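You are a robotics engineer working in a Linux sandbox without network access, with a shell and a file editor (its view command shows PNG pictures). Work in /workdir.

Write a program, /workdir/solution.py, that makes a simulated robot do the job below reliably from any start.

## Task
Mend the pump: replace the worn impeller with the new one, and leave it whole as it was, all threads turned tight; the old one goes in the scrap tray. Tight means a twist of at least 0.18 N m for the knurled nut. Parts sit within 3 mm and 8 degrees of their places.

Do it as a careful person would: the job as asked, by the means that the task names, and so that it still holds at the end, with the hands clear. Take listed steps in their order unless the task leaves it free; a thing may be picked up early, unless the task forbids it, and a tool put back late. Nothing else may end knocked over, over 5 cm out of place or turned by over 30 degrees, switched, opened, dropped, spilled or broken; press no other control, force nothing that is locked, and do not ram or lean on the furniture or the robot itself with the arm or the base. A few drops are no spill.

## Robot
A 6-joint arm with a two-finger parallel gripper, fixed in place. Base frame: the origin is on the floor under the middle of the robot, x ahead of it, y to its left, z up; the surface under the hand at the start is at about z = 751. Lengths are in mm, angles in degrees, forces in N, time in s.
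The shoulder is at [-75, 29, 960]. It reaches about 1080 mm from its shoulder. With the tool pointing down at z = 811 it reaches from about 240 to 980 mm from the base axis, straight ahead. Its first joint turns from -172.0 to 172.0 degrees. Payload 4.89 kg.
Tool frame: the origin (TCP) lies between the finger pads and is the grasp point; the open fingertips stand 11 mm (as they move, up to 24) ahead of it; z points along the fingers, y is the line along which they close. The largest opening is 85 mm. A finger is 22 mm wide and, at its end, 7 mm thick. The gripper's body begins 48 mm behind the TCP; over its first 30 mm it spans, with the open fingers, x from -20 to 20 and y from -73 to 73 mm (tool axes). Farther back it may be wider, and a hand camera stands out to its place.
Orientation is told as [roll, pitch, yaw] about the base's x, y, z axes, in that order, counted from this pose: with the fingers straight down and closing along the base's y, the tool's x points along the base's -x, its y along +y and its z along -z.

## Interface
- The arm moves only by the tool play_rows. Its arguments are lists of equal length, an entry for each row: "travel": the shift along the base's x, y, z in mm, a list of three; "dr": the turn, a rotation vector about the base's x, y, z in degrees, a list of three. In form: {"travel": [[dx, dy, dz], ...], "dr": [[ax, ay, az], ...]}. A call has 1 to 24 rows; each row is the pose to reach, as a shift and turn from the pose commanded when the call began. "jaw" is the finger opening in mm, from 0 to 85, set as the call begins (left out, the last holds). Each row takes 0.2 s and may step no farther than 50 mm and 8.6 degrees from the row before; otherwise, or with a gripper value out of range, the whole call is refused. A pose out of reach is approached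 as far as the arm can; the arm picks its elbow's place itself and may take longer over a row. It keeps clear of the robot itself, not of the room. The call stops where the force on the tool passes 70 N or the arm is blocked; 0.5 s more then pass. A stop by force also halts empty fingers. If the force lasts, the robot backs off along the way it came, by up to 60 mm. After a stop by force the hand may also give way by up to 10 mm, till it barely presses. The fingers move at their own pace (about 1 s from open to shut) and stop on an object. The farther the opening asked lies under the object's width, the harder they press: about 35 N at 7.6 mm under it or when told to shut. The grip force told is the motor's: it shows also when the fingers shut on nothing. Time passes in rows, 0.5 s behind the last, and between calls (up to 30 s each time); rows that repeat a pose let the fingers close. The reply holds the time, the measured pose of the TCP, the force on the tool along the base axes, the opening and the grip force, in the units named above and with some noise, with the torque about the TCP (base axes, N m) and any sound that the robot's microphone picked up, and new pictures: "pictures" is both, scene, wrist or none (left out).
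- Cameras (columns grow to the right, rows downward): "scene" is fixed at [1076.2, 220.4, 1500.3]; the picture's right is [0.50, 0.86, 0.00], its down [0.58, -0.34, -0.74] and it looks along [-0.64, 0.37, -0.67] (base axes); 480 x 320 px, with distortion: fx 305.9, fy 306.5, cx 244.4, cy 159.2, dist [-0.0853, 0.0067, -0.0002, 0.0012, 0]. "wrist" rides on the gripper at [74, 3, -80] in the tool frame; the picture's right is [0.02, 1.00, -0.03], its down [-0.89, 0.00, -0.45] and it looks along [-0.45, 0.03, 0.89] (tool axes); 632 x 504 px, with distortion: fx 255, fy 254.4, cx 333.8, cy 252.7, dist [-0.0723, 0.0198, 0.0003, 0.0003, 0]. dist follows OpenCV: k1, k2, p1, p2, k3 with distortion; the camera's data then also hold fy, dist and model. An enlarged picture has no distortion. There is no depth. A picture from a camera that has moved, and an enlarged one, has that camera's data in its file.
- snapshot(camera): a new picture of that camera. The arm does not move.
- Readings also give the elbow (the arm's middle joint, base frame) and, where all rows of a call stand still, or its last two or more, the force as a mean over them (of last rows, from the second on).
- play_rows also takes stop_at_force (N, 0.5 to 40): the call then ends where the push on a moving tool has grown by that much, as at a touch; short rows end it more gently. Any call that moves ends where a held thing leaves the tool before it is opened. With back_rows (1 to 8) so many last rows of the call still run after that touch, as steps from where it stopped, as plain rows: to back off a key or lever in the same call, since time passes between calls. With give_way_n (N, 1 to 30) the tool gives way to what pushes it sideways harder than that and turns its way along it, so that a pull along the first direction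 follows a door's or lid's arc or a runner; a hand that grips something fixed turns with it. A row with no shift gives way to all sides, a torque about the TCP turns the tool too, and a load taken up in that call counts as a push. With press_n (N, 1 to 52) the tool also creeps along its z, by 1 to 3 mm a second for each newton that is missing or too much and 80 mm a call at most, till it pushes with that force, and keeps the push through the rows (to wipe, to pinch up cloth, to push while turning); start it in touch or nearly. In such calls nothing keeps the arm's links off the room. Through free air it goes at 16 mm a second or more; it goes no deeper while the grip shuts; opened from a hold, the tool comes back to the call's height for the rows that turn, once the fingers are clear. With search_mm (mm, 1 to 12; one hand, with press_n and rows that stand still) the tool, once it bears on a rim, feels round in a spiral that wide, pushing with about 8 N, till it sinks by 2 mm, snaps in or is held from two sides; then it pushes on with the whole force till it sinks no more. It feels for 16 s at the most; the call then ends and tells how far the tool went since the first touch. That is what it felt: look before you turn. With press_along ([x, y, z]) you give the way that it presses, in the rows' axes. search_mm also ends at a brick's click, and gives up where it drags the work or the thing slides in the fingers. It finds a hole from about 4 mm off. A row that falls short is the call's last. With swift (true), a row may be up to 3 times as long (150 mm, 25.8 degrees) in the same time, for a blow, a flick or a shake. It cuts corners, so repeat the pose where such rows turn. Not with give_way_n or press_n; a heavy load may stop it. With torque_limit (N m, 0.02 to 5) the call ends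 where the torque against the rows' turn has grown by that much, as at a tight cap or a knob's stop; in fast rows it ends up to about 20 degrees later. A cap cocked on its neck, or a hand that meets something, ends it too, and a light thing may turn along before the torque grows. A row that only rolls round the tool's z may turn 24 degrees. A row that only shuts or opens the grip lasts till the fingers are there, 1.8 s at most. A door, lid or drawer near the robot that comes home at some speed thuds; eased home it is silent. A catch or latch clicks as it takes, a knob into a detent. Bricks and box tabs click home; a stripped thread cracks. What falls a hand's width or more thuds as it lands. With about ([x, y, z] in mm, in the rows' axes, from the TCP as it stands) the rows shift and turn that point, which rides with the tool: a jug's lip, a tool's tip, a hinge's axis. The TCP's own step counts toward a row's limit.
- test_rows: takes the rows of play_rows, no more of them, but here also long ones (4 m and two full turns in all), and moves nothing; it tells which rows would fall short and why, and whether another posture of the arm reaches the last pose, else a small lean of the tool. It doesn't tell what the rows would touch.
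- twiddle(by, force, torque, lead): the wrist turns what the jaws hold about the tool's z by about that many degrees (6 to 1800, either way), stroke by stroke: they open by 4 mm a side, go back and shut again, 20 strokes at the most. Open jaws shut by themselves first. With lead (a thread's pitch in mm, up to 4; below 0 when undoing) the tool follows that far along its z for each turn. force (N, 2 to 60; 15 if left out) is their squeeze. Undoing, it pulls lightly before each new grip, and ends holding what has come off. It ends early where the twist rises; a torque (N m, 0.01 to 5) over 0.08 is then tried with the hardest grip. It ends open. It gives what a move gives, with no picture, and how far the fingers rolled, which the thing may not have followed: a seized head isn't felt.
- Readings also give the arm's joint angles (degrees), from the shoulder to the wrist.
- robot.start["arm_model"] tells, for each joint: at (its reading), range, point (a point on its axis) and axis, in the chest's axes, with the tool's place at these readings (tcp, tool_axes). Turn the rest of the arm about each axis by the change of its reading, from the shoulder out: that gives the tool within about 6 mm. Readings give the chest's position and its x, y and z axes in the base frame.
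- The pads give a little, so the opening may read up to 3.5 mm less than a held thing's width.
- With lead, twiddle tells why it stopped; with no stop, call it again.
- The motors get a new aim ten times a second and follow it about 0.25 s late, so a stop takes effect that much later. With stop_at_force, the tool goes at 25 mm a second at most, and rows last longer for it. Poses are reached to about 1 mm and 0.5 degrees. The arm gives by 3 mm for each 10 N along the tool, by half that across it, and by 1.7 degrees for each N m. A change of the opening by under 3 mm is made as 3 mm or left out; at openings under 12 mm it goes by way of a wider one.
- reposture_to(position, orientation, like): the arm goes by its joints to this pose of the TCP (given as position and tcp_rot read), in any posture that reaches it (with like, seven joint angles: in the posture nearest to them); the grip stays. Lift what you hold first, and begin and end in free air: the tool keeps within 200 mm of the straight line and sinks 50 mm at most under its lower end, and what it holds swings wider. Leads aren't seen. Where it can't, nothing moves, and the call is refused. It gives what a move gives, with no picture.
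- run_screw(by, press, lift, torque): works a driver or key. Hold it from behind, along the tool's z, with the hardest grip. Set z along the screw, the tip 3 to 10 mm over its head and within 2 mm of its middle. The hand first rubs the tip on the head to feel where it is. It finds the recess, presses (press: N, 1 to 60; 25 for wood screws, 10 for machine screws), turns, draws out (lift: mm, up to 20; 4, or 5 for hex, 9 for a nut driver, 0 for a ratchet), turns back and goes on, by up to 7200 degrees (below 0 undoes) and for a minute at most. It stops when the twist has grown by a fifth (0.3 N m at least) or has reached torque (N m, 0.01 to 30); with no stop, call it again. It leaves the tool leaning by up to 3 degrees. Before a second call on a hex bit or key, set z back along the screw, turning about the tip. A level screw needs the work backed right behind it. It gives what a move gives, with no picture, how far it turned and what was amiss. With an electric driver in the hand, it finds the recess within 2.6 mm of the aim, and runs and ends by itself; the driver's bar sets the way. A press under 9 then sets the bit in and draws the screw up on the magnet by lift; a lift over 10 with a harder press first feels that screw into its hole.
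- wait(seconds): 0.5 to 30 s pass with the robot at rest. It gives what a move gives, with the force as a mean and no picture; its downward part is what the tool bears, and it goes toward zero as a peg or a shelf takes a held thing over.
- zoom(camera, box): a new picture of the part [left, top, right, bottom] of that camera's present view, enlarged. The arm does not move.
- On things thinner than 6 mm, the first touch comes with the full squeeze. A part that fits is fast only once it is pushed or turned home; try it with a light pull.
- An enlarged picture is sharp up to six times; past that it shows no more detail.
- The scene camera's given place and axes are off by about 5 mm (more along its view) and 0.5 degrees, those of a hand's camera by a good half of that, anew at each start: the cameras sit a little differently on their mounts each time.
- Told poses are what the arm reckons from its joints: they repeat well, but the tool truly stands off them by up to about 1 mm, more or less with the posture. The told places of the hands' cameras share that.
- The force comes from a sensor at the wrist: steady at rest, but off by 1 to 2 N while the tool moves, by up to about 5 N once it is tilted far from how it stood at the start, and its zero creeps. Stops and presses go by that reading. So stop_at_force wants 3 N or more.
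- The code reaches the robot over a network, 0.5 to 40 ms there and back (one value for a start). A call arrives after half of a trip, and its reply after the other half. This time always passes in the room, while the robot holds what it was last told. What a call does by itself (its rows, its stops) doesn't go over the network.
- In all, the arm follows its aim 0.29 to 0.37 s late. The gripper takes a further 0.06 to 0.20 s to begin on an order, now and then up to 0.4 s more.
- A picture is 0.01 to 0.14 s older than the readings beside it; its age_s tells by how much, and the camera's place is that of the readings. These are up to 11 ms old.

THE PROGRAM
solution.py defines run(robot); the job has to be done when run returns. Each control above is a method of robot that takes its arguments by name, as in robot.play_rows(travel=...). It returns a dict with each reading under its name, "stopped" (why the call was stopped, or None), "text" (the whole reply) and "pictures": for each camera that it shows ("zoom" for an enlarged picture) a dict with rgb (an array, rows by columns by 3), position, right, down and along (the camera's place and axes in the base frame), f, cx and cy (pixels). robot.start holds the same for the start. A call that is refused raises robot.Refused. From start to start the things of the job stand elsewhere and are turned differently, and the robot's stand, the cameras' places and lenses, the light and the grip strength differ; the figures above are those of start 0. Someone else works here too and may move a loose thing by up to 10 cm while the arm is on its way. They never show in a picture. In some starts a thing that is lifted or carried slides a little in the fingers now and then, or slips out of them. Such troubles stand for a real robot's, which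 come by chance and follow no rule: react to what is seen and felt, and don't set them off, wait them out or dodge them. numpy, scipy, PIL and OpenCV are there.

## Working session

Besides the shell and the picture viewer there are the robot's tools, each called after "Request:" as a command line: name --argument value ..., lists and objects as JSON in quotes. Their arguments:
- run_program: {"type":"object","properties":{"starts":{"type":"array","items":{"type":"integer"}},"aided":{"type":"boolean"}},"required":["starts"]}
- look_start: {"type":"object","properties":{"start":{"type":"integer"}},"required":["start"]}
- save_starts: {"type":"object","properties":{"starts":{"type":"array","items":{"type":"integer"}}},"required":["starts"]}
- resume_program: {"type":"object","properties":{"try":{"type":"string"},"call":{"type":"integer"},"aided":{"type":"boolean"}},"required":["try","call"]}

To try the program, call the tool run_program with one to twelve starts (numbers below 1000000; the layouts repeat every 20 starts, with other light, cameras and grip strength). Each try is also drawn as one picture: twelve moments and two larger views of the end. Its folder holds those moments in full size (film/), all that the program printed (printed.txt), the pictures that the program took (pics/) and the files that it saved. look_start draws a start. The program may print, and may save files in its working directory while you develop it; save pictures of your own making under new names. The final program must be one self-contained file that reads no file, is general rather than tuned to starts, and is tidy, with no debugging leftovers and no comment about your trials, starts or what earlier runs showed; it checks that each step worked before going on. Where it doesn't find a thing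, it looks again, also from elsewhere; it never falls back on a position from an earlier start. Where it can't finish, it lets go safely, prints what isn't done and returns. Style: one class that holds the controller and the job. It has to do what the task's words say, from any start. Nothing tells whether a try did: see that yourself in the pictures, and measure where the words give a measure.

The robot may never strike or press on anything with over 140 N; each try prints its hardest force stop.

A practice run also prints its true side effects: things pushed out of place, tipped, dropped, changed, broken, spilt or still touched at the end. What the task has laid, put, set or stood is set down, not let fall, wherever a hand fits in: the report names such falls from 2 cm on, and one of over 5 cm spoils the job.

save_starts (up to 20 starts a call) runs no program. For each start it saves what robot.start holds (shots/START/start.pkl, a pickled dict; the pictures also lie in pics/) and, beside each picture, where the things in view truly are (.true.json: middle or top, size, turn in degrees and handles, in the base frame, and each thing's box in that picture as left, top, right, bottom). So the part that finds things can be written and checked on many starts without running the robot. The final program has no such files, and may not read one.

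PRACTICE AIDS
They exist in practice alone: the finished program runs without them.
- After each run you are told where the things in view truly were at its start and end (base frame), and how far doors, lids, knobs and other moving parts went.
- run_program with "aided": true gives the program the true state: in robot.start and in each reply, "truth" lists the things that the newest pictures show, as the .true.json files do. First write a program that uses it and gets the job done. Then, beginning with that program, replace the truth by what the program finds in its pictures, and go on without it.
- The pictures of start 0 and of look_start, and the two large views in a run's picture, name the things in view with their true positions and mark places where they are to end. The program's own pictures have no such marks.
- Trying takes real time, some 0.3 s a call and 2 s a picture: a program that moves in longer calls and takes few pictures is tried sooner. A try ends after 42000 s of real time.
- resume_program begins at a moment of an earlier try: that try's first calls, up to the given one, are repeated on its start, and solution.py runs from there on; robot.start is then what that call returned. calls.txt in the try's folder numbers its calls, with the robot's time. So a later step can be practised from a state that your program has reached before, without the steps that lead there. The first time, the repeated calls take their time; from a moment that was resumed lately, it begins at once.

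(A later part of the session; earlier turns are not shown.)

```bash
cd /workdir && sed -n 1,480p src/40_job.py
```

```text
# ---------------------------------------------------------------- the job

FOUND = 0.42            # share of a model's edges that a picture has to bear out
SNUG, TIGHT = 0.17, 0.26
WRIST_SWING = 160.0
SHOULDER_SWING = 107.0  # beyond it the arm may meet the robot's body
LEANS = range(-32, 57, 4)
LOOKOUT = 330.0         # the hand's height over the table while it searches
UPRIGHT_SPREAD = (3, 3, 3, 0.01, 0.01, 3)
FREE_SPREAD = (3, 3, 3, 4, 4, 4)


class PumpRepair:
    """Controller and job. A step that goes wrong raises RuntimeError and is begun again."""

    def __init__(self, robot):
        self.robot = robot
        self.reading, self.still = robot.start, True
        self.arm = self.measure_arm(robot.start)
        self.mount_error = np.zeros(6)
        self.scale = 1.0
        self.pump = self.seat = self.tray = None
        self.table = ROUGH_TABLE_HEIGHT
        self.nuts, self.parts = [], []
        self.cover = self.worn = self.new = None
        self.held = self.in_hand = None

    # ------------------------------------------------------------ arm

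    @staticmethod
    def measure_arm(start):
        model = start["arm_model"]
        points, axes, tcp = (np.array(model[key], float) for key in ("point", "axis", "tcp"))
        links = np.cross([points[3] - points[1], points[4] - points[3]], axes[1])
        return SimpleNamespace(shoulder=points[0] + start["chest position"],
                               length=np.linalg.norm(links, axis=1).sum(),
                               sideways=abs((tcp - points[0]) @ axes[1]),
                               wrist=abs((points[6] - points[5]) @ axes[5]),
                               hand=abs((tcp - points[5]) @ axes[6]))

    @property
    def tool(self):
        turn = Rotation.from_euler("xyz", self.reading["tcp_rot"], degrees=True)
        return frame(turn.as_matrix() @ FINGERS_DOWN, self.reading["position"])

    @property
    def wrist_angle(self):
        return self.reading["joint angles"][-1]

    def outward_yaw(self, position):
        """The hand's yaw at which its last joint is centred; the camera then faces away from the robot."""
        offset = position - self.arm.shoulder
        return bearing(offset) - np.degrees(np.arcsin(min(self.arm.sideways / np.hypot(*offset[:2]), 1)))

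    def wrist_at(self, pose):
        """Where the last two axes cross at a pose of the tool, and the way that the last but one runs."""
        wrist = pose[:3, 3] - self.arm.hand * pose[:3, 2]
        return wrist, unit(np.cross(pose[:3, 2], heading(self.outward_yaw(wrist) + 90)))

    def wrist_angle_at(self, pose):
        x, y, _ = self.wrist_at(pose)[1] @ pose[:3, :3]
        return bearing((-x, y))

    def spare_reach(self, pose):
        wrist, axis = self.wrist_at(pose)
        return self.arm.length - 8 - np.linalg.norm(wrist - self.arm.wrist * axis - self.arm.shoulder)

    def within_reach(self, pose):
        """The pose, drawn in towards the robot as far as is needed."""
        inward = -heading(bearing(pose[:3, 3] - self.arm.shoulder))
        for _ in range(150):
            if self.spare_reach(pose) >= 0:
                break
            pose = shifted(pose, 3 * inward)
        return pose

    def within_swing(self, pose):
        """The pose, swung round towards the robot's front and drawn in as far as is needed."""
        yaw = self.outward_yaw(pose[:3, 3])
        back = np.clip(yaw, -SHOULDER_SWING, SHOULDER_SWING) - yaw
        return self.within_reach(upright(self.arm.shoulder, back) @ shifted(pose, -self.arm.shoulder))

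    def play(self, shifts, turns, **options):
        """Plays rows and tells whether a touch or twist that was asked for stopped them."""
        self.reading = self.robot.play_rows(travel=np.asarray(shifts, float).tolist(),
                                            dr=np.asarray(turns, float).tolist(), **options)
        self.still = not (np.any(shifts) or np.any(turns) or options)
        stopped = self.reading["stopped"] or ""
        if self.held:
            self.held.pose = self.tool @ self.in_hand
            if self.reading["finger_gap"] < 0.4 * self.held.width or "left the tool" in stopped:
                part, self.held = self.held, None
                raise lost(part, "slipped out of the fingers")
        if stopped and not options.keys() & {"stop_at_force", "torque_limit", "press_n"}:
            raise RuntimeError(f"the arm was stopped ({stopped})")
        return bool(stopped)

    def rest(self, rows=1, **options):
        return self.play(np.zeros((rows, 3)), np.zeros((rows, 3)), **options)

    def move(self, *goals, step=35.0, **options):
        """Goes straight from pose to pose, step mm a row at most, and tells whether it was stopped."""
        path = [self.tool]
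        for goal in goals:
            path += glide(path[-1], goal, step)
        for first in range(0, len(path) - 1, 22):
            origin, *rows = path[first:first + 23]
            if self.play([row[:3, 3] - origin[:3, 3] for row in rows],
                         [rotation_vector(row[:3, :3] @ origin[:3, :3].T) for row in rows], **options):
                return True
        return False

    def settle(self, goal, within=0.8):
        """Goes to a pose in free air and works off what the move falls short by."""
        for _ in range(4):
            error = np.linalg.inv(goal) @ self.tool
            if (np.linalg.norm(error[:3, 3] * (1, 1, 0.5)) < within
                    and np.linalg.norm(rotation_vector(error[:3, :3])) < 0.65):
                return
            self.move(goal, step=10)

    def feel_to(self, goal, step=2.0, force=5):
        """Moves gently to a pose and tells whether the hand touched something first."""
        return self.move(goal, step=step, stop_at_force=force)

    def rise(self, height, step=10.0):
        self.move(self.within_reach(shifted(self.tool, height * UP)), step=step)

    def roll(self, angle, advance=0.0, step=23.0, **options):
        """Turns about the tool's z (clockwise from above if positive) while advancing along it."""
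        axis, count = self.tool[:3, 2], int(np.ceil(abs(angle) / step))
        for done in range(0, count, 24):
            shares = np.arange(1, min(24, count - done) + 1)[:, None] / count
            if self.play(shares * advance * axis, shares * angle * axis, **options):
                return True
        return False

    def clear_height(self):
        """The TCP's height at which the hand and what it holds pass over the pump and what lies on it."""
        tops = [heights_of(part, part.pose)[1] for part in self.parts
                if part.astray and part.pose is not None and part is not self.held]
        hang = self.held.radius if self.held and self.held.astray else 0
        return max([self.pump[2, 3] + KNOB_TOP * self.scale, *tops]) + 50 + hang

    def aloft(self, pose):
        height = self.table + LOOKOUT if self.pump is None else self.clear_height()
        return self.within_swing(shifted(pose, max(height - pose[2, 3], 0) * UP))

    def travel(self, goal):
        """Goes up, across and down to a pose."""
        way = []
        if level_distance(goal[:3, 3], self.tool[:3, 3]) > 30 or abs(self.wrist_angle_at(goal) - self.wrist_angle) > 30:
            start, end = self.aloft(self.tool), self.aloft(goal)
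            way += [start, start] if start[2, 3] > self.tool[2, 3] + 5 else []
            way += self.way_round(start, end)
            way += [end, end] if end[2, 3] > goal[2, 3] + 5 else []
        self.move(*way, goal)
        if np.linalg.norm(self.tool[:3, 3] - goal[:3, 3]) > 15:
            raise RuntimeError("the arm does not get there")

    def way_round(self, start, end):
        """Poses between two others that keep the hand off the robot and its last joint within range."""
        def polar(pose):
            offset = pose[:3, 3] - self.arm.shoulder
            return np.array([np.hypot(*offset[:2]), bearing(offset), offset[2], self.wrist_angle_at(pose)])

        change, way = np.abs(polar(end) - polar(start)), []
        for radius, angle, rise, wrist in np.linspace(polar(start), polar(end),
                                                      int(max(change[1] / 50, change[3] / 120)) + 2)[1:-1]:
            position = self.arm.shoulder + radius * heading(angle) + rise * UP
            way.append(self.within_reach(pointing_down(position, self.outward_yaw(position) - wrist)))
        return way

    def set_jaw(self, gap):
        if abs(self.reading["finger_gap"] - gap) > 2:
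            self.rest(jaw=float(min(gap, 85)))

    # ------------------------------------------------------------ seeing

    def look(self, centre=None, radius=None):
        """A wrist picture: the whole view, or enlarged on a ball round centre."""
        if not self.still:
            self.rest()
        if centre is None:
            picture = self.robot.snapshot(camera="wrist")["pictures"]["wrist"]
        else:
            picture = self.robot.zoom(camera="wrist", box=self.zoom_box(centre, radius))["pictures"]["zoom"]
        view = remounted(make_view(picture, self.tool, self.reading["finger_gap"]), self.mount_error)
        if self.held:
            view.screens.append((self.held.pose, self.held.model.solids + (0, 0, 2, -1, 8)))
        return view

    def zoom_box(self, centre, radius):
        start = self.robot.start
        lens = start["pictures"]["wrist"]
        turn = Rotation.from_euler("xyz", start["tcp_rot"], degrees=True).as_matrix()
        as_at_start = apply(frame(turn @ FINGERS_DOWN, start["position"]) @ np.linalg.inv(self.tool), centre)
        offset = as_at_start - lens["position"] - turn @ FINGERS_DOWN @ self.mount_error[:3]
        depth = max(offset @ lens["along"], 20)
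        slope = np.array([offset @ lens["right"], offset @ lens["down"]]) / depth
        square = slope @ slope
        pixel = slope * (1 + lens["dist"][0] * square + lens["dist"][1] * square ** 2) * lens["f"]
        size = np.array(lens["rgb"].shape[1::-1])
        half = size / 2 * np.clip(2 * radius * lens["f"] * np.sqrt(1 + square) / depth / size[1], 1 / 6, 1)
        middle = np.clip(pixel + (lens["cx"], lens["cy"]), half, size - half)
        return [int(round(value)) for value in (*(middle - half), *(middle + half))]

    def hover(self, point, height, back=0.0, turn=0.0):
        """Takes the hand to a height over a point, set back towards the camera's side."""
        yaw = self.outward_yaw(point) + turn
        self.travel(self.within_swing(pointing_down(np.append(point[:2], height) - back * heading(yaw), yaw)))

    def on_pump(self, point):
        return apply(self.pump, np.asarray(point) * self.scale)

    def pump_model(self):
        if not self.cover.on_pump:
            return open_pump_model(self.scale)
        return closed_pump_model(self.scale, [nut.lift if nut.on_pump else None for nut in self.nuts])

    def discover_pump(self):
        """Finds the pump roughly: where the scene camera suggests, else anywhere within reach."""
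        scene = make_view(self.robot.snapshot(camera="scene")["pictures"]["scene"])
        ahead = bearing(self.tool[:3, 3] - self.arm.shoulder)
        sweep = [self.arm.shoulder + 680 * heading(yaw) for yaw in sorted(range(-120, 121, 20),
                                                                          key=lambda yaw: abs(yaw - ahead))]
        self.set_jaw(85)
        for place, radius in [(p, 70) for p in pump_candidates(scene, 3)] + [(p, 220) for p in sweep]:
            self.hover(place, self.table + LOOKOUT, back=-20)
            found = self.pump_in_view(self.look(), place, radius, 4.0)
            found = self.pump_in_view(self.look(found[0][:3, 3], 105), found[0][:3, 3], 12, 2.0)
            if found[1] > FOUND + 0.08:
                return found[0], found[2]
        raise RuntimeError("the pump is nowhere to be seen")

    @staticmethod
    def pump_in_view(view, place, radius, step):
        fits = []
        for scale in np.arange(0.92, 1.21, 0.04):
            guess = upright(np.append(place[:2], ROUGH_TABLE_HEIGHT + BOARD_THICKNESS + HOUSING_HEIGHT * scale))
            fits.append((*best_fit(view, closed_pump_model(scale, (1, 1, 1)), guess, radius, (4, 4, 8, 0.01, 0.01, 4),
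                                   yaws=np.arange(0, 120, 1.25 * step), step=step), scale))
        return max(fits, key=lambda fit: fit[1])

    def survey(self):
        """Measures the pump's place and scale, and how the wrist camera sits, from several sides."""
        self.pump, self.mount_error = None, np.zeros(6)
        self.pump, self.scale = self.discover_pump()
        model, views, poses = closed_pump_model(self.scale, (1, 1, 1)), [], []
        for turn, above in ((0, 90), (-110, 25), (110, 25), (20, 15)):
            self.hover(self.pump[:3, 3], self.clear_height() + above, back=-30, turn=turn)
            views.append(self.look(self.on_pump(12 * UP), 88 * self.scale))
            if not poses:
                self.turn_to_outlet(views[0])
            pose, share = best_fit(views[-1], model, self.pump, 16, UPRIGHT_SPREAD, rises=range(-20, 21, 4), step=2.0)
            if share < FOUND:
                raise RuntimeError("the pump is not where it was seen")
            poses.append(pose)
        lifts = self.calibrate(views, poses)
        self.touch_knob()
        self.table = self.pump[2, 3] - HOUSING_HEIGHT * self.scale - BOARD_THICKNESS
        self.nuts = [make_part(f"{which} nut", "nut", self.scale) for which in ("first", "second", "third")]
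        self.cover = make_part("cover", "cover", self.scale)
        self.worn = make_part("worn impeller", "impeller", self.scale)
        self.new = make_part("new impeller", "impeller", self.scale)
        self.parts = [*self.nuts, self.cover, self.worn, self.new]
        self.new.on_pump, self.new.astray = False, True
        for nut, stud, lift in zip(self.nuts, STUDS, lifts):
            nut.stud, nut.lift = stud, max(lift, 0)

    def calibrate(self, views, poses):
        """Solves for the camera's mounting error, the pump's pose and scale, and the nuts' lifts."""
        marks = np.vstack([STUDS + (PLATE + NUT_TOP) * UP, -STUDS * 0.85 + PLATE * UP])

        def pump(x):
            return nudged(self.pump, np.array([*x[6:9], 0, 0, x[9]]))

        def mark_misses(x):
            points = apply(pump(x), marks * (self.scale + x[10]))
            misses = [project(remounted(view, x[:6]), points) - project(view, apply(pose, marks * self.scale))
                      for view, pose in zip(views, poses)]
            return np.concatenate([np.ravel(misses), x[:6] / (4, 4, 0.01, 0.4, 0.4, 0.4)])

        def arrange(change):
            x = rough + change
            model = closed_pump_model(self.scale + x[10], x[11:])
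            return [(remounted(view, x[:6]), model, pump(x)) for view in views]

        rough = np.append(least_squares(mark_misses, np.zeros(11), loss="soft_l1").x, np.ones(3))
        change, shares = fit_edges(arrange, (1, 1, 0.01, 0.3, 0.3, 0.3, 1, 1, 2, 1, 0.02, 1, 1, 1),
                                   reaches=(1.2, 0.8, 0.5, 0.4, 0.4))
        if min(shares) < FOUND:
            raise RuntimeError("the views of the pump do not agree")
        x = rough + change
        self.mount_error, self.pump, self.scale = x[:6], pump(x), self.scale + x[10]
        return x[11:]

    def touch_knob(self):
        """Feels the height of the cover's knob, and so learns how far back on the hand the camera sits."""
        self.set_jaw(0)
        top = self.on_pump(KNOB_TOP * UP)
        goal = pointing_down(top + fingertip(0) * UP, self.outward_yaw(top))
        self.travel(shifted(goal, 15 * UP))
        if not self.feel_to(shifted(goal, -15 * UP), step=1.4, force=4):
            raise RuntimeError("the cover's knob is not where it was seen")
        error = self.tool[2, 3] - goal[2, 3]
        self.pump = shifted(self.pump, error * UP)
        self.mount_error[2] -= error
        self.rise(20)

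    def turn_to_outlet(self, view):
        """Of the three turns that the studs allow, takes the one that puts the outlet pipe on blue."""
        pipe = np.array([[radius * heading(OUTLET_BEARING + side) - 10 * UP for radius in (70, 80, 90)]
                         for side in (-4, 0, 4)]) * self.scale
        self.pump = max((self.pump @ upright((0, 0, 0), yaw) for yaw in (0, 120, 240)),
                        key=lambda pose: blueness(colours_at(view, apply(pose, pipe))).mean())

    def sight_pump(self):
        """Measures anew where the pump stands."""
        if not self.held:
            self.set_jaw(max(self.reading["finger_gap"], 40))
        for above, turn in ((0, 0), (110, 0), (110, 70), (110, -70)):
            if above:
                self.hover(self.pump[:3, 3], self.clear_height() + above, back=-50, turn=turn)
                view = self.look()
                pose, share = best_fit(view, self.pump_model(), self.pump, 140, (4, 4, 0.01, 0.01, 0.01, 4),
                                       yaws=range(-60, 60, 4), step=2.5)
                if share < 0.7 * FOUND:
                    continue
                self.pump = pose
            self.hover(self.pump[:3, 3], self.clear_height() + 10, back=-60 if self.held else -35, turn=turn)
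            if self.refit_pump(self.look(self.on_pump(10 * UP), 80 * self.scale)):
                return
        raise RuntimeError("the pump is not to be seen")

    def refit_pump(self, view):
        pose, share = best_fit(view, self.pump_model(), self.pump, 6, (3, 3, 0.01, 0.01, 0.01, 3), yaws=range(-6, 7, 2))
        if share > FOUND:
            self.pump = pose
            for part in self.parts:
                if part.on_pump:
                    part.pose = self.home_of(part)
        return share > FOUND

    def home_of(self, part):
        """The pose of a part in its place on the pump."""
        if part.kind == "nut":
            return upright(self.on_pump(part.stud + (PLATE + part.lift) * UP))
        if part.kind == "cover":
            return self.pump
        return self.pump @ (frame(position=SHAFT_FOOT * self.scale * UP) if self.seat is None else self.seat)

    def sight(self, part, guess, radius=8, rises=(0,), any_yaw=False):
        """Looks closely for a part near a guessed pose. Returns its pose, or None."""
        view = self.look(middle_of(part, guess), part.radius + radius + 4)
        if part is self.held:
            view.screens = []
        from_top = unit(view.camera[:3, 3] - guess[:3, 3]) @ guess[:3, 2] > 0.4
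        yaws = range(0, part.period, 3) if any_yaw and part.period else range(-9, 10, 3)
        pose, share = best_fit(view, part.model if from_top else part.outline, guess, radius, FREE_SPREAD,
                               yaws if from_top and part.period else (0,), rises, step=1.5 if part.period else 1.0)
        if share < (FOUND if from_top else 0.8 * FOUND):
            return None
        if part.kind == "impeller":
            disc = apply(pose, circle(25 * self.scale, VANE_TOP * self.scale * from_top, 40)[0])
            rgb = np.median(colours_at(view, disc[None, ~behind_hand(view, disc)]), (0, 1))
            if (redness(rgb) > 0.22 or rgb.max() < 70) != (part is self.worn):
                return None
            bore = make_model(bore_edges(), scale=self.scale)
            pose = max((pose @ upright((0, 0, 0), yaw) for yaw in (0, 45 * from_top)),
                       key=lambda turned: trace_edges(view, bore, turned, 0.7)[3].sum())
        return pose

    def search(self, part):
        """Finds a part however it lies, looking ever farther from where it was last."""
        centre = self.pump[:3, 3]
        last = centre + 200 * heading(self.outward_yaw(centre) - 60) if part.pose is None else part.pose[:3, 3]
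        patches = sorted(disc_grid(np.append(last[:2], self.table + BOARD_THICKNESS), 480, 150),
                         key=lambda patch: level_distance(patch, last))
        patches.insert(0 if level_distance(last, centre) < 130 else 9, self.on_pump(10 * UP))
        self.set_jaw(85)
        for patch in patches:
            if level_distance(patch, self.arm.shoulder) < 330:
                continue
            self.hover(patch, self.table + LOOKOUT, back=-40)
            for middle in self.glimpses(part, patch + part.top / 2 * UP):
                pose = self.identify(part, middle)
                if pose is not None:
                    if part.pose is not None and part.period:
                        turn = bearing(part.pose[:3, 0]) - bearing(pose[:3, 0])
                        pose = pose @ upright((0, 0, 0), turn - wrapped(turn, part.period))
                    part.pose = pose
                    return
        raise RuntimeError(f"the {part.name} is nowhere to be seen")

    def twins_of(self, part):
        """The middles of the other parts of its kind."""
        return [middle_of(other, other.pose) for other in self.parts
                if other.kind == part.kind and other.pose is not None and not other.astray]

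    def glimpses(self, part, centre):
        """The likeliest places of a part's middle in the level patch round centre."""
        view, step = self.look(centre, 110 + part.radius), np.sqrt(part.radius) / 2
        places = disc_grid(centre, 110, step)
        for twin in self.twins_of(part):
            apart = np.linalg.norm(project(view, places) - project(view, twin), axis=1)
            places = places[apart > 0.9 * part.radius * pixels_per_mm(view, twin)]
        standing = [rotation(yaw * UP) for yaw in range(0, max(part.period, 1), 5)]
        fits = [fit_pose([view], model, pose, (4, 4, 12, 8, 8, 8), step)
                for model, attitudes in ((part.model, standing), (part.outline, all_attitudes(22, part.steepest)))
                for pose in likely_poses([view], model, attitudes, places, step, 8, part.top / 2 * UP)]
        middles = []
        for pose, share in sorted(fits, key=lambda fit: -fit[1]):
            middle = middle_of(part, pose)
            if share > 0.7 * FOUND and all(level_distance(middle, other) > 15 for other in middles):
                middles.append(middle)
        return middles[:2]

    def identify(self, part, middle):
        """Looks at a place from several sides. Returns the pose of the part if it lies there, else None."""
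        outward, views = self.outward_yaw(middle), []
        aside = 0.5 * (self.table + LOOKOUT + 80 - middle[2])
        for offset in (*aside * heading(outward + np.array([90, 180, -90])), 0):
            self.hover(middle + offset, self.table + LOOKOUT, back=-74)
            views.append(self.look(middle, part.radius + 22))
        step = np.sqrt(part.radius) / 2.4
        places = disc_grid(middle, 3 * step, step, np.arange(-24, 25, 1.3 * step))
        poses = likely_poses(views, part.outline, all_attitudes(15, part.steepest), places, step, 8, part.top / 2 * UP)
        fits = sorted((fit_pose(views, part.outline, pose, (4, 4, 4, 8, 8, 8), step) for pose in poses),
                      key=lambda fit: (bool(part.period) and tilt_of(fit[0]) > 60, -fit[1]))
        for pose, share in fits:
            if share > FOUND and part.period:
                pose = self.sight(part, pose, radius=3, any_yaw=True)
            if share > FOUND and pose is not None and self.can_lie_at(part, pose):
                return pose
        return None

    def can_lie_at(self, part, pose):
        """Tells that a pose is not inside a twin, the table or the pump."""
        middle, home = middle_of(part, pose), middle_of(part, self.home_of(part))
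        sunk = part.period and level_distance(middle, home) < 30 and middle[2] < home[2] - 3
        return not (sunk or middle[2] < self.table
                    or any(np.linalg.norm(middle - twin) < 12 for twin in self.twins_of(part)))

    def find_tray(self):
        """Finds the scrap tray, and measures it from straight above."""
        centre = self.pump[:3, 3]
        around = [centre + 170 * heading(self.outward_yaw(centre) + turn) for turn in (120, 180, -120, 60, -60)]
        rim = self.table + BOARD_THICKNESS + TRAY_RIM
        for place in ([] if self.tray is None else [self.tray.middle]) + around:
            for _ in range(3):
                self.hover(place, self.clear_height() + 40, back=-90 if self.held else -60)
                tray = red_tray(self.look(), np.append(place[:2], rim))
                if tray is None:
                    break
                if level_distance(tray.middle, place) < 15:
                    self.tray = tray
                    return
                place = tray.middle
        raise RuntimeError("the scrap tray is nowhere to be seen")

    def obstacles(self, but):
        """Upright cylinders (x, y, radius, bottom, top) round all that is known to stand about, but one part."""
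        closed = self.cover.on_pump and but is not self.cover
        pump = [(0, 0, 61, -HOUSING_HEIGHT, 24 - HOUSING_HEIGHT),
                (0, 0, HOUSING_RADIUS + 1, -HOUSING_HEIGHT, PLATE if closed else -12),
                *[(*radius * heading(OUTLET_BEARING)[:2], 17, -HOUSING_HEIGHT, 0) for radius in (72, 93)],
                *[(x, y, radius, -12, top) for x, y, _ in STUDS for radius, top in ((11, PLATE), (4, STUD_TOP))],
                *[(0, 0, KNOB_RADIUS, 0, KNOB_TOP)] * closed]
        leaflet = [(0, 450, 310 - 0.6 * height, -HOUSING_HEIGHT, height - 60) for height in range(0, 250, 50)]
        things = [(*self.on_pump((x, y, 0))[:2], radius * self.scale, *self.pump[2, 3] + np.multiply(ends, self.scale))
                  for x, y, radius, *ends in pump + leaflet]
        things += [(*middle_of(part, part.pose)[:2], part.radius, *heights_of(part, part.pose)) for part in self.parts
                   if part is not but and part.pose is not None and (part.kind == "nut" or not part.on_pump)]
        if self.tray is not None:
            things += [(x, y, 5, self.table, z) for i in range(4)
                       for x, y, z in line(self.tray.corners[i - 1], self.tray.corners[i], 8)[0]]
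        return np.array(things)

    def free_spot(self, part):
```

```bash
cd /workdir && sed -n 481,1100p src/40_job.py
```

```text
        """Looks for bare table near the pump, on the robot's side, with room for a part and the hand."""
        centre = np.append(self.pump[:2, 3], self.table)
        inward = -heading(bearing(centre - self.arm.shoulder))
        self.hover(centre + 100 * inward, self.clear_height() + 70)
        step = 4
        points = level_map(centre, 420, step)
        distance = level_distance(points, centre)
        near_side = (points - centre) @ inward > 0.25 * distance
        clutter = clutter_map(self.look(), points, near_side & (distance > 130) & (distance < 280))
        for x, y, radius, *_ in self.obstacles(part):
            clutter[level_distance(points, (x, y)) < radius + 5] = 3
        handy = near_side & (distance > 170) & (distance < 320) & (points[..., 0] > self.arm.shoulder[0] - 30)

        def best(radius):
            cost = np.abs(distance - 190) / 1000 + 10 * ~handy
            for room, weight in ((max(radius + 15, 45), 4), (max(radius + 35, 65), 0.5)):
                disc = cv2.getStructuringElement(cv2.MORPH_ELLIPSE, (2 * int(room / step) + 1,) * 2)
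                cost += weight * cv2.filter2D(clutter, -1, disc / disc.sum())
            return points[np.unravel_index(cost.argmin(), cost.shape)]

        if part is not self.cover and self.cover.on_pump and self.worn.on_pump:
            clutter[level_distance(points, best(self.cover.radius)) < self.cover.radius] = 3
        return best(part.radius)

    # ------------------------------------------------------------ handling

    def awkwardness(self, tool, gap, obstacles):
        """How badly a pose of the tool, and the way to it, suit the arm's range and the things around."""
        wrist, axis = self.wrist_at(tool)
        hand = hand_points(gap)
        body = min(apply(tool, hand[hand[:, 2] < -45])[:, 2].min(), wrist[2] - max(self.arm.wrist * axis[2], 0) - 62)
        near = obstacles[level_distance(obstacles, tool[:3, 3]) - obstacles[:, 2] < 200]
        way = [tool, backed(tool, 35), shifted(backed(tool, 35), 60 * UP)]
        points = np.concatenate([apply(pose, hand) for pose in way])[:, None]
        rooms = np.max([level_distance(points, near) - near[:, 2], near[:, 3] - points[..., 2],
                        points[..., 2] - near[:, 4]], 0).min(0)
        crowding = 0.4 * np.clip(25 - rooms.min(initial=25), 0, 21) ** 2 + 100 * np.maximum(4 - rooms, 0).sum()
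        low = max(self.table + BOARD_THICKNESS + 3 - body, 0)
        short = max(-self.spare_reach(tool), -self.spare_reach(way[1]), 0)
        turn = abs(self.wrist_angle_at(tool))
        return crowding + 200 * (low + short) + 0.1 * turn + 1000 * (turn > 150)

    def choose_grip(self, part):
        """The grip (yaw, lean, roll) that is squarest to a part, of those that the arm has room for."""
        obstacles = self.obstacles(part)
        obstacles = obstacles[(obstacles[:, 4] > heights_of(part, part.pose)[0] + 3) & (not part.on_pump)]
        farthest = 180 if part.kind == "nut" else 92
        options = list(product(part.grip_yaws, range(-farthest, farthest + 1, 4), [0]))
        if part.kind == "nut":
            options += product(part.grip_yaws, [0], (-90, 90))
        best, least = None, np.inf
        for yaw, lean, roll in sorted(options, key=lambda option: abs(option[1]) + abs(option[2])):
            tool = grip_on(part, part.pose, yaw, lean, roll)
            across, _, along = apply(np.linalg.inv(tool) @ part.pose, part.pinch * UP)
            cost = (4 * abs(lean) + 4 * max(LEANS[0] - lean, lean - LEANS[-1], 0) + 10 * abs(roll)
                    + 150 * (max(along + 1 - fingertip(part.width), 0) + max(abs(across) - 9, 0))
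                    + 400 * sum(np.trace(tool[:3, :3].T @ failed) > 2.75 for failed in part.failed_grips))
            if cost < least and tool[2, 2] < -0.5:
                cost += self.awkwardness(tool, part.width + 16, obstacles)
                if cost < least:
                    best, least = (yaw, lean, roll), cost
        if least > 4000:
            raise RuntimeError(f"the {part.name} lies so that the fingers cannot get at it")
        return best

    def grasp(self, part):
        """Sets the fingers round a part, looking again on the way, and shuts them."""
        part.pose = levelled(part.pose, 3)
        grip = self.choose_grip(part)
        goal = grip_on(part, part.pose, *grip)
        self.set_jaw(part.width + 16)
        if part.astray:
            part.failed_grips.append(goal[:3, :3])
            self.travel(self.aloft(backed(goal, 35)))
            self.approach(backed(goal, 35), part)
        else:
            self.travel(backed(goal, 35))
        pose = self.sight(part, part.pose, rises=(-3, 0, 3))
        if pose is None:
            raise lost(part, "is no longer where it was seen")
        turn = bearing(part.pose[:3, 0] @ pose[:3, :3])
        part.pose = levelled(pose, 3)
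        goal = grip_on(part, part.pose, grip[0] + 45 * round(turn / 45), *grip[1:])
        self.settle(backed(goal, part.top - part.pinch + part.depth + 4))
        self.approach(goal, part)
        self.settle(goal)
        self.shut_on(part)
        part.failed_grips.clear()
        self.hold(part)

    def approach(self, goal, part):
        if self.feel_to(goal, step=4.5) and np.linalg.norm(self.tool[:3, 3] - goal[:3, 3]) > 2.5:
            self.move(backed(self.tool, 20), step=10)
            raise lost(part, "was not reached, for the hand met something")

    def shut_on(self, part):
        self.rest(jaw=0)
        if not 0.5 * part.width < self.reading["finger_gap"] < part.width + 4:
            self.set_jaw(part.width + 16)
            raise lost(part, "is not between the fingers")

    def hold(self, part):
        self.held, self.in_hand = part, np.linalg.inv(self.tool) @ part.pose

    def pick_up(self, part):
        """Takes a part that lies loose, on the pump or off it."""
        self.grasp(part)
        bottom = heights_of(part, part.pose)[0]
        if bottom > self.table + 80:
            goal = shifted(self.tool, max(self.on_pump(STUD_TOP * UP)[2] + 6 - bottom, 10) * UP)
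        else:
            goal = backed(self.tool, 30)
        part.on_pump = False
        if self.feel_to(goal, step=2.5 if bottom > self.table + 80 else 5, force=12):
            self.release()
            if level_distance(part.pose[:3, 3], self.home_of(part)[:3, 3]) < 3 and tilt_of(part.pose) < 5:
                part.on_pump, part.astray = True, False
            raise RuntimeError(f"the {part.name} sticks")

    def check_hold(self):
        """Measures how the held part sits in the fingers."""
        part = self.held
        pose = self.sight(part, part.pose, radius=5, rises=range(-10, 5, 2))
        if pose is None:
            raise lost(part, "is not to be seen in the fingers")
        part.pose = pose
        self.hold(part)

    def release(self):
        part, self.held = self.held, None
        self.rest(jaw=float(part.width + 14))

    def carrying_pose(self, target, yaws=(0,)):
        """The tool's pose that brings the held part to a target, turned by the handiest of some yaws."""
        poses = [target @ upright((0, 0, 0), yaw) @ np.linalg.inv(self.in_hand) for yaw in yaws]
        return min(poses, key=lambda pose: abs(self.wrist_angle_at(pose)))

    def resting_pose(self, spot, yaw, lean):
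        """The tool's pose, at about this yaw and lean, when the held part or the fingers touch down at a spot."""
        part = self.held
        pose = levelled(pointing_down(spot, yaw, lean) @ self.in_hand, 10)
        pose = shifted(pose, spot - (*middle_of(part, pose)[:2], heights_of(part, pose)[0]))
        return above(spot[2], pose @ np.linalg.inv(self.in_hand), part.width)

    def set_down(self, spot, lowest):
        """Lowers the held part, as upright as may be, until it rests at spot or, failing that, as low as lowest."""
        part, obstacles = self.held, self.obstacles(self.held)
        lean = min(LEANS, key=lambda lean: tilt_of(pointing_down(spot, 0, lean) @ self.in_hand) + 0.2 * abs(lean))
        yaw = min(range(0, 360, 15),
                  key=lambda yaw: self.awkwardness(self.resting_pose(spot, yaw, lean), part.width + 14, obstacles))
        self.travel(shifted(self.resting_pose(spot, yaw, lean), 50 * UP))
        if not part.astray:
            self.check_hold()
        goal = self.resting_pose(spot, yaw, lean)
        self.settle(shifted(goal, 48 * UP))
        touched = self.feel_to(shifted(goal, 8 * UP), step=5)
        if not (touched or self.feel_to(shifted(goal, (lowest - spot[2] - 12) * UP))):
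            raise RuntimeError(f"there is nothing under the {part.name}")
        if self.tool[2, 3] > goal[2, 3] + (14 if part.astray else 4):
            raise RuntimeError(f"something is in the way under the {part.name}")
        self.release()
        self.move(backed(self.tool, 35), step=10)
        pose = self.sight(part, part.pose) if tilt_of(part.pose) < 12 else None
        part.astray = pose is None or tilt_of(pose) > 12
        if not part.astray:
            part.pose = pose

    def park(self, spot=None):
        self.set_down(self.free_spot(self.held) if spot is None else spot, self.table)

    def retrieve(self, part):
        """Sees to it that a stray part stands upright, clear of the pump; one that lies is turned up in stages."""
        for _ in range(6):
            if self.held is not part:
                self.search(part)
                if tilt_of(part.pose) < 8 and level_distance(part.pose[:3, 3], self.pump[:3, 3]) > 160:
                    part.astray = False
                    return
                self.pick_up(part)
            self.park()
            if not part.astray:
                return
        raise RuntimeError(f"the {part.name} does not come to stand upright")

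    def fetch(self, part):
        """Ends with a loose part held squarely; one that is held askew is set down and taken again."""
        for _ in range(3):
            if part.astray:
                self.retrieve(part)
            if self.held is not part:
                self.pick_up(part)
            self.check_hold()
            pinch = apply(self.in_hand, part.pinch * UP)
            if tilt_of(self.in_hand) > 173 and abs(pinch[0]) < 5 and pinch[2] < fingertip(part.width) - 1:
                return
            self.park()
        raise RuntimeError(f"the {part.name} does not sit squarely in the fingers")

    def bring_over_home(self, part, height, yaws=(0,)):
        self.sight_pump()
        self.fetch(part)
        self.travel(shifted(self.carrying_pose(self.home_of(part), yaws), height * UP))

    def line_up(self, target, height, yaws=(0,)):
        """Brings the held part exactly to a height over a target. Returns the tool's pose at the target."""
        self.check_hold()
        goal = self.carrying_pose(target, yaws)
        self.settle(shifted(goal, height * UP), within=0.45)
        return goal

    # ------------------------------------------------------------ threads

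    def nut_grip(self, nut, wrist_angle=0):
        """The tool's pose at a nut on its stud; the higher the nut sits, the deeper it is taken."""
        home = shifted(self.home_of(nut), -0.3 * nut.lift * UP)
        return grip_on(nut, home, self.outward_yaw(home[:3, 3]) - wrist_angle)

    def reach_for_nut(self, nut):
        """Sets the open fingers round a nut on its stud."""
        self.sight_pump()
        goal = self.nut_grip(nut)
        self.set_jaw(nut.width + 13)
        self.travel(backed(goal, 28))
        self.approach(goal, nut)

    def regrip_nut(self, nut, wrist_angle):
        """Opens, swings the wrist back and shuts on the nut again."""
        self.set_jaw(nut.width + 12)
        if abs(wrist_angle - self.wrist_angle) > 3:
            self.roll(wrist_angle - self.wrist_angle)
        self.settle(self.nut_grip(nut, wrist_angle))
        self.shut_on(nut)

    def turn_nut(self, nut, angle, **options):
        """Turns the gripped nut, following its thread. Tells whether its twist stopped the turn."""
        before = self.wrist_angle
        stopped = self.roll(angle, angle / 360 * THREAD_PITCH * self.scale, **options)
        turns = (self.wrist_angle - before) / 360
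        nut.lift = float(np.clip(nut.lift - turns * THREAD_PITCH, 0, max(THREAD_LENGTH, nut.lift)))
        return stopped

    def comes_free(self):
        """Pulls lightly on the gripped nut and tells whether it follows."""
        start = self.tool
        if not self.feel_to(shifted(start, 5 * UP), step=1.0, force=4):
            return self.tool[2, 3] > start[2, 3] + 3.5
        return False

    def unscrew(self, nut):
        """Ends with the nut held, free of its thread."""
        self.reach_for_nut(nut)
        self.regrip_nut(nut, 0)
        self.turn_nut(nut, -30, step=6)
        for _ in range(12):
            nut.pose = self.home_of(nut)
            self.in_hand = np.linalg.inv(self.tool) @ nut.pose
            if nut.lift >= THREAD_LENGTH and self.comes_free():
                self.held, nut.on_pump = nut, False
                return
            self.turn_nut(nut, -WRIST_SWING - self.wrist_angle)
            self.regrip_nut(nut, WRIST_SWING)
            self.turn_nut(nut, -self.wrist_angle)
        raise RuntimeError(f"the {nut.name} does not come off")

    def put_on_stud(self, nut):
        nut.lift = THREAD_LENGTH
        free, yaws = (STUD_TOP - PLATE - THREAD_LENGTH) * self.scale, range(0, 360, 5)
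        self.bring_over_home(nut, free + 24, yaws)
        stud = upright(self.on_pump(nut.stud))
        view = self.look(stud[:3, 3] + 12 * UP, 20)
        seen, share = best_fit(view, stud_model(self.scale, view.camera[:3, 3] - stud[:3, 3]), stud, 1.5,
                               (1, 1, 0.01, 0.01, 0.01, 0.01), step=0.5)
        home = shifted(self.home_of(nut), (seen[:3, 3] - stud[:3, 3]) * (share > FOUND))
        self.lower_onto(self.line_up(home, free + 5, yaws), free)
        nut.on_pump, nut.lift = True, nut.lift + (nut.pose[2, 3] - home[2, 3]) / self.scale
        self.release()

    def lower_onto(self, goal, length):
        """Lowers the held part over a pin of this length, feeling round for it if the part lands on top."""
        part = self.held

        def went_down():
            self.check_hold()
            return part.pose[2, 3] < self.home_of(part)[2, 3] + length / 2

        if not self.feel_to(shifted(goal, -10 * UP), step=1.5):
            raise RuntimeError(f"the {part.name} met nothing at its place")
        if not went_down():
            self.rest(12, press_n=8, search_mm=3, press_along=[0, 0, -1])
            if not went_down():
                raise RuntimeError(f"the {part.name} does not go down into its place")

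    def run_down(self, nut):
        """Turns a nut that sits on its stud down to its seat, slowly over the last turn."""
        for stroke in range(14):
            self.regrip_nut(nut, -WRIST_SWING)
            push = {} if stroke else {"press_n": 4}
            quick = min((nut.lift - 1.0) / THREAD_PITCH * 360, 2 * WRIST_SWING)
            stopped = quick > 20 and self.turn_nut(nut, quick, torque_limit=0.1, **push)
            if not stopped and self.wrist_angle < WRIST_SWING - 20:
                stopped = self.turn_nut(nut, WRIST_SWING - self.wrist_angle, step=7, torque_limit=0.1)
            if stopped and self.twist_up(nut, SNUG):
                return
        raise RuntimeError(f"the {nut.name} does not come to its seat")

    def twist_up(self, nut, twist):
        """Turns a nut on in small steps until it resists with this twist. Tells whether it does."""
        self.regrip_nut(nut, min(self.wrist_angle, WRIST_SWING - 60))
        zero = []
        for _ in range(3):
            self.rest()
            zero.append(self.reading["ft_torque"][2])
        twists = [0.0]
        for _ in range(25):
            self.roll(2)
            twists.append(self.reading["ft_torque"][2] - np.mean(zero))
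            if np.mean(twists[-2:]) >= twist:
                return True
        return False

    def leave_nut(self, nut):
        self.set_jaw(nut.width + 14)
        self.rise(25)

    # ------------------------------------------------------------ steps

    def take_off(self, part):
        """Takes a nut or the cover off the pump and lays it on the table."""
        if part.on_pump:
            spot = self.free_spot(part)
            if part.kind == "nut":
                self.unscrew(part)
            else:
                self.sight_pump()
                self.pick_up(part)
            self.park(spot)
        elif self.held is part:
            self.park()

    def pull_worn_impeller(self):
        worn = self.worn
        self.sight_pump()
        pose = self.sight(worn, self.home_of(worn), radius=3, rises=range(0, 16, 3), any_yaw=True)
        if pose is None:
            worn.on_pump = self.seat is None
            raise lost(worn, "is not to be seen in the pump")
        worn.pose = pose
        if self.seat is None:
            seat = np.linalg.inv(self.pump) @ pose
            self.seat = upright(seat[2, 3] * UP, bearing(seat[:3, 0]))
        self.grasp(worn)
        self.rise((STUD_TOP - SHAFT_FOOT) * self.scale + 8, step=3)
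        worn.on_pump = False

    def scrap_worn_impeller(self):
        if self.worn.on_pump:
            self.pull_worn_impeller()
        elif self.held is not self.worn:
            self.fetch(self.worn)
        self.find_tray()
        self.set_down(self.tray.middle + (TRAY_FLOOR - TRAY_RIM) * UP, self.table + TRAY_FLOOR)
        self.find_tray()
        if self.worn.astray or level_distance(self.worn.pose[:3, 3], self.tray.middle) > 0.3 * self.tray.width:
            raise RuntimeError("the worn impeller is not in the tray")

    def fit_new_impeller(self):
        new = self.new
        if new.on_pump:
            self.grasp(new)
        else:
            self.bring_over_home(new, (STUD_TOP - SHAFT_FOOT) * self.scale + 12, range(0, 360, 90))
            goal = self.line_up(self.home_of(new), SHAFT_LENGTH * self.scale + 5, range(0, 360, 90))
            self.feel_to(shifted(goal, -3 * UP), step=1.5)
            if self.tool[2, 3] - goal[2, 3] > (SHAFT_LENGTH - 3) * self.scale:
                raise RuntimeError("the new impeller does not go onto the shaft")
            new.on_pump = True
        for force in (20, 35, 48):
            self.rest(12, press_n=force, press_along=[0, 0, -1])
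            pose = self.sight(new, self.home_of(new), radius=2, rises=range(0, 20, 2))
            if force > 20 and pose is not None and pose[2, 3] < self.home_of(new)[2, 3] + 0.7:
                break
        self.release()
        self.rise(40)
        self.sight_pump()
        self.check_home(new)

    def check_home(self, part):
        home = self.home_of(part)
        pose = self.sight(part, home, radius=4, rises=range(0, 22, 3))
        if pose is None:
            part.on_pump = False
            raise lost(part, "is not to be seen in its place")
        part.pose, error = pose, np.linalg.inv(home) @ pose
        turned = wrapped(bearing(error[:3, 0]), part.period)
        if np.linalg.norm(error[:3, 3]) > 1.8 or tilt_of(error) > 4 or abs(turned) > 6:
            raise lost(part, "is not home")

    def refit_cover(self):
        studs = STUD_TOP * self.scale
        self.bring_over_home(self.cover, studs + 14)
        self.lower_onto(self.line_up(self.pump, studs + 5), studs)
        self.release()
        self.rise(40)
        self.check_home(self.cover)
        self.cover.on_pump = True

    def screw_on(self, nut):
        if nut.on_pump:
            self.reach_for_nut(nut)
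        else:
            self.put_on_stud(nut)
        self.run_down(nut)
        self.leave_nut(nut)
        if nut.lift > 2.2:
            self.unscrew(nut)
            raise RuntimeError(f"the {nut.name} jammed above its seat")
        nut.lift = 0.0

    def tighten(self, nut):
        self.reach_for_nut(nut)
        tight = self.twist_up(nut, TIGHT)
        self.leave_nut(nut)
        if not tight:
            raise RuntimeError(f"the {nut.name} is not tight")

    # ------------------------------------------------------------ the whole

    def plan(self):
        """The steps in their order, each with the words for it."""
        def for_nuts(words, action):
            return [(f"{words} nut {i + 1}", lambda i=i: action(self.nuts[i])) for i in range(len(STUDS))]

        return [("find the pump", self.survey),
                ("find the new impeller and the tray", self.find_tray),
                *for_nuts("take off", self.take_off),
                ("take off the cover", lambda: self.take_off(self.cover)),
                ("put the worn impeller in the tray", self.scrap_worn_impeller),
                ("fit the new impeller", self.fit_new_impeller),
                ("put the cover back", self.refit_cover),
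                *for_nuts("screw on", self.screw_on),
                *for_nuts("tighten", self.tighten)]

    def attempt(self, words, action, tries=8):
        for _ in range(tries):
            try:
                for part in self.parts:
                    if part.astray:
                        self.retrieve(part)
                action()
                return True
            except (RuntimeError, self.robot.Refused) as trouble:
                print(f"{words}: {trouble}")
                self.back_off()
        return False

    def back_off(self):
        """Gets the hand clear, letting go first of anything that is fast on the pump."""
        try:
            if self.held and self.held.on_pump:
                self.release()
            elif not self.held and self.reading["gripper_force"] > 5:
                self.set_jaw(self.reading["finger_gap"] + 14)
            self.rise(max(self.clear_height() - self.tool[2, 3], 0))
        except (RuntimeError, self.robot.Refused) as trouble:
            print(f"backing off: {trouble}")

    def run(self):
        steps = self.plan()
        while steps and self.attempt(*steps[0]):
            steps.pop(0)
        if self.held:
            self.attempt("let go", lambda: self.held and self.park())
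        self.back_off()
        print("Not done: " + "; ".join(words for words, _ in steps) if steps else "The pump is mended.")


def run(robot):
    PumpRepair(robot).run()
```

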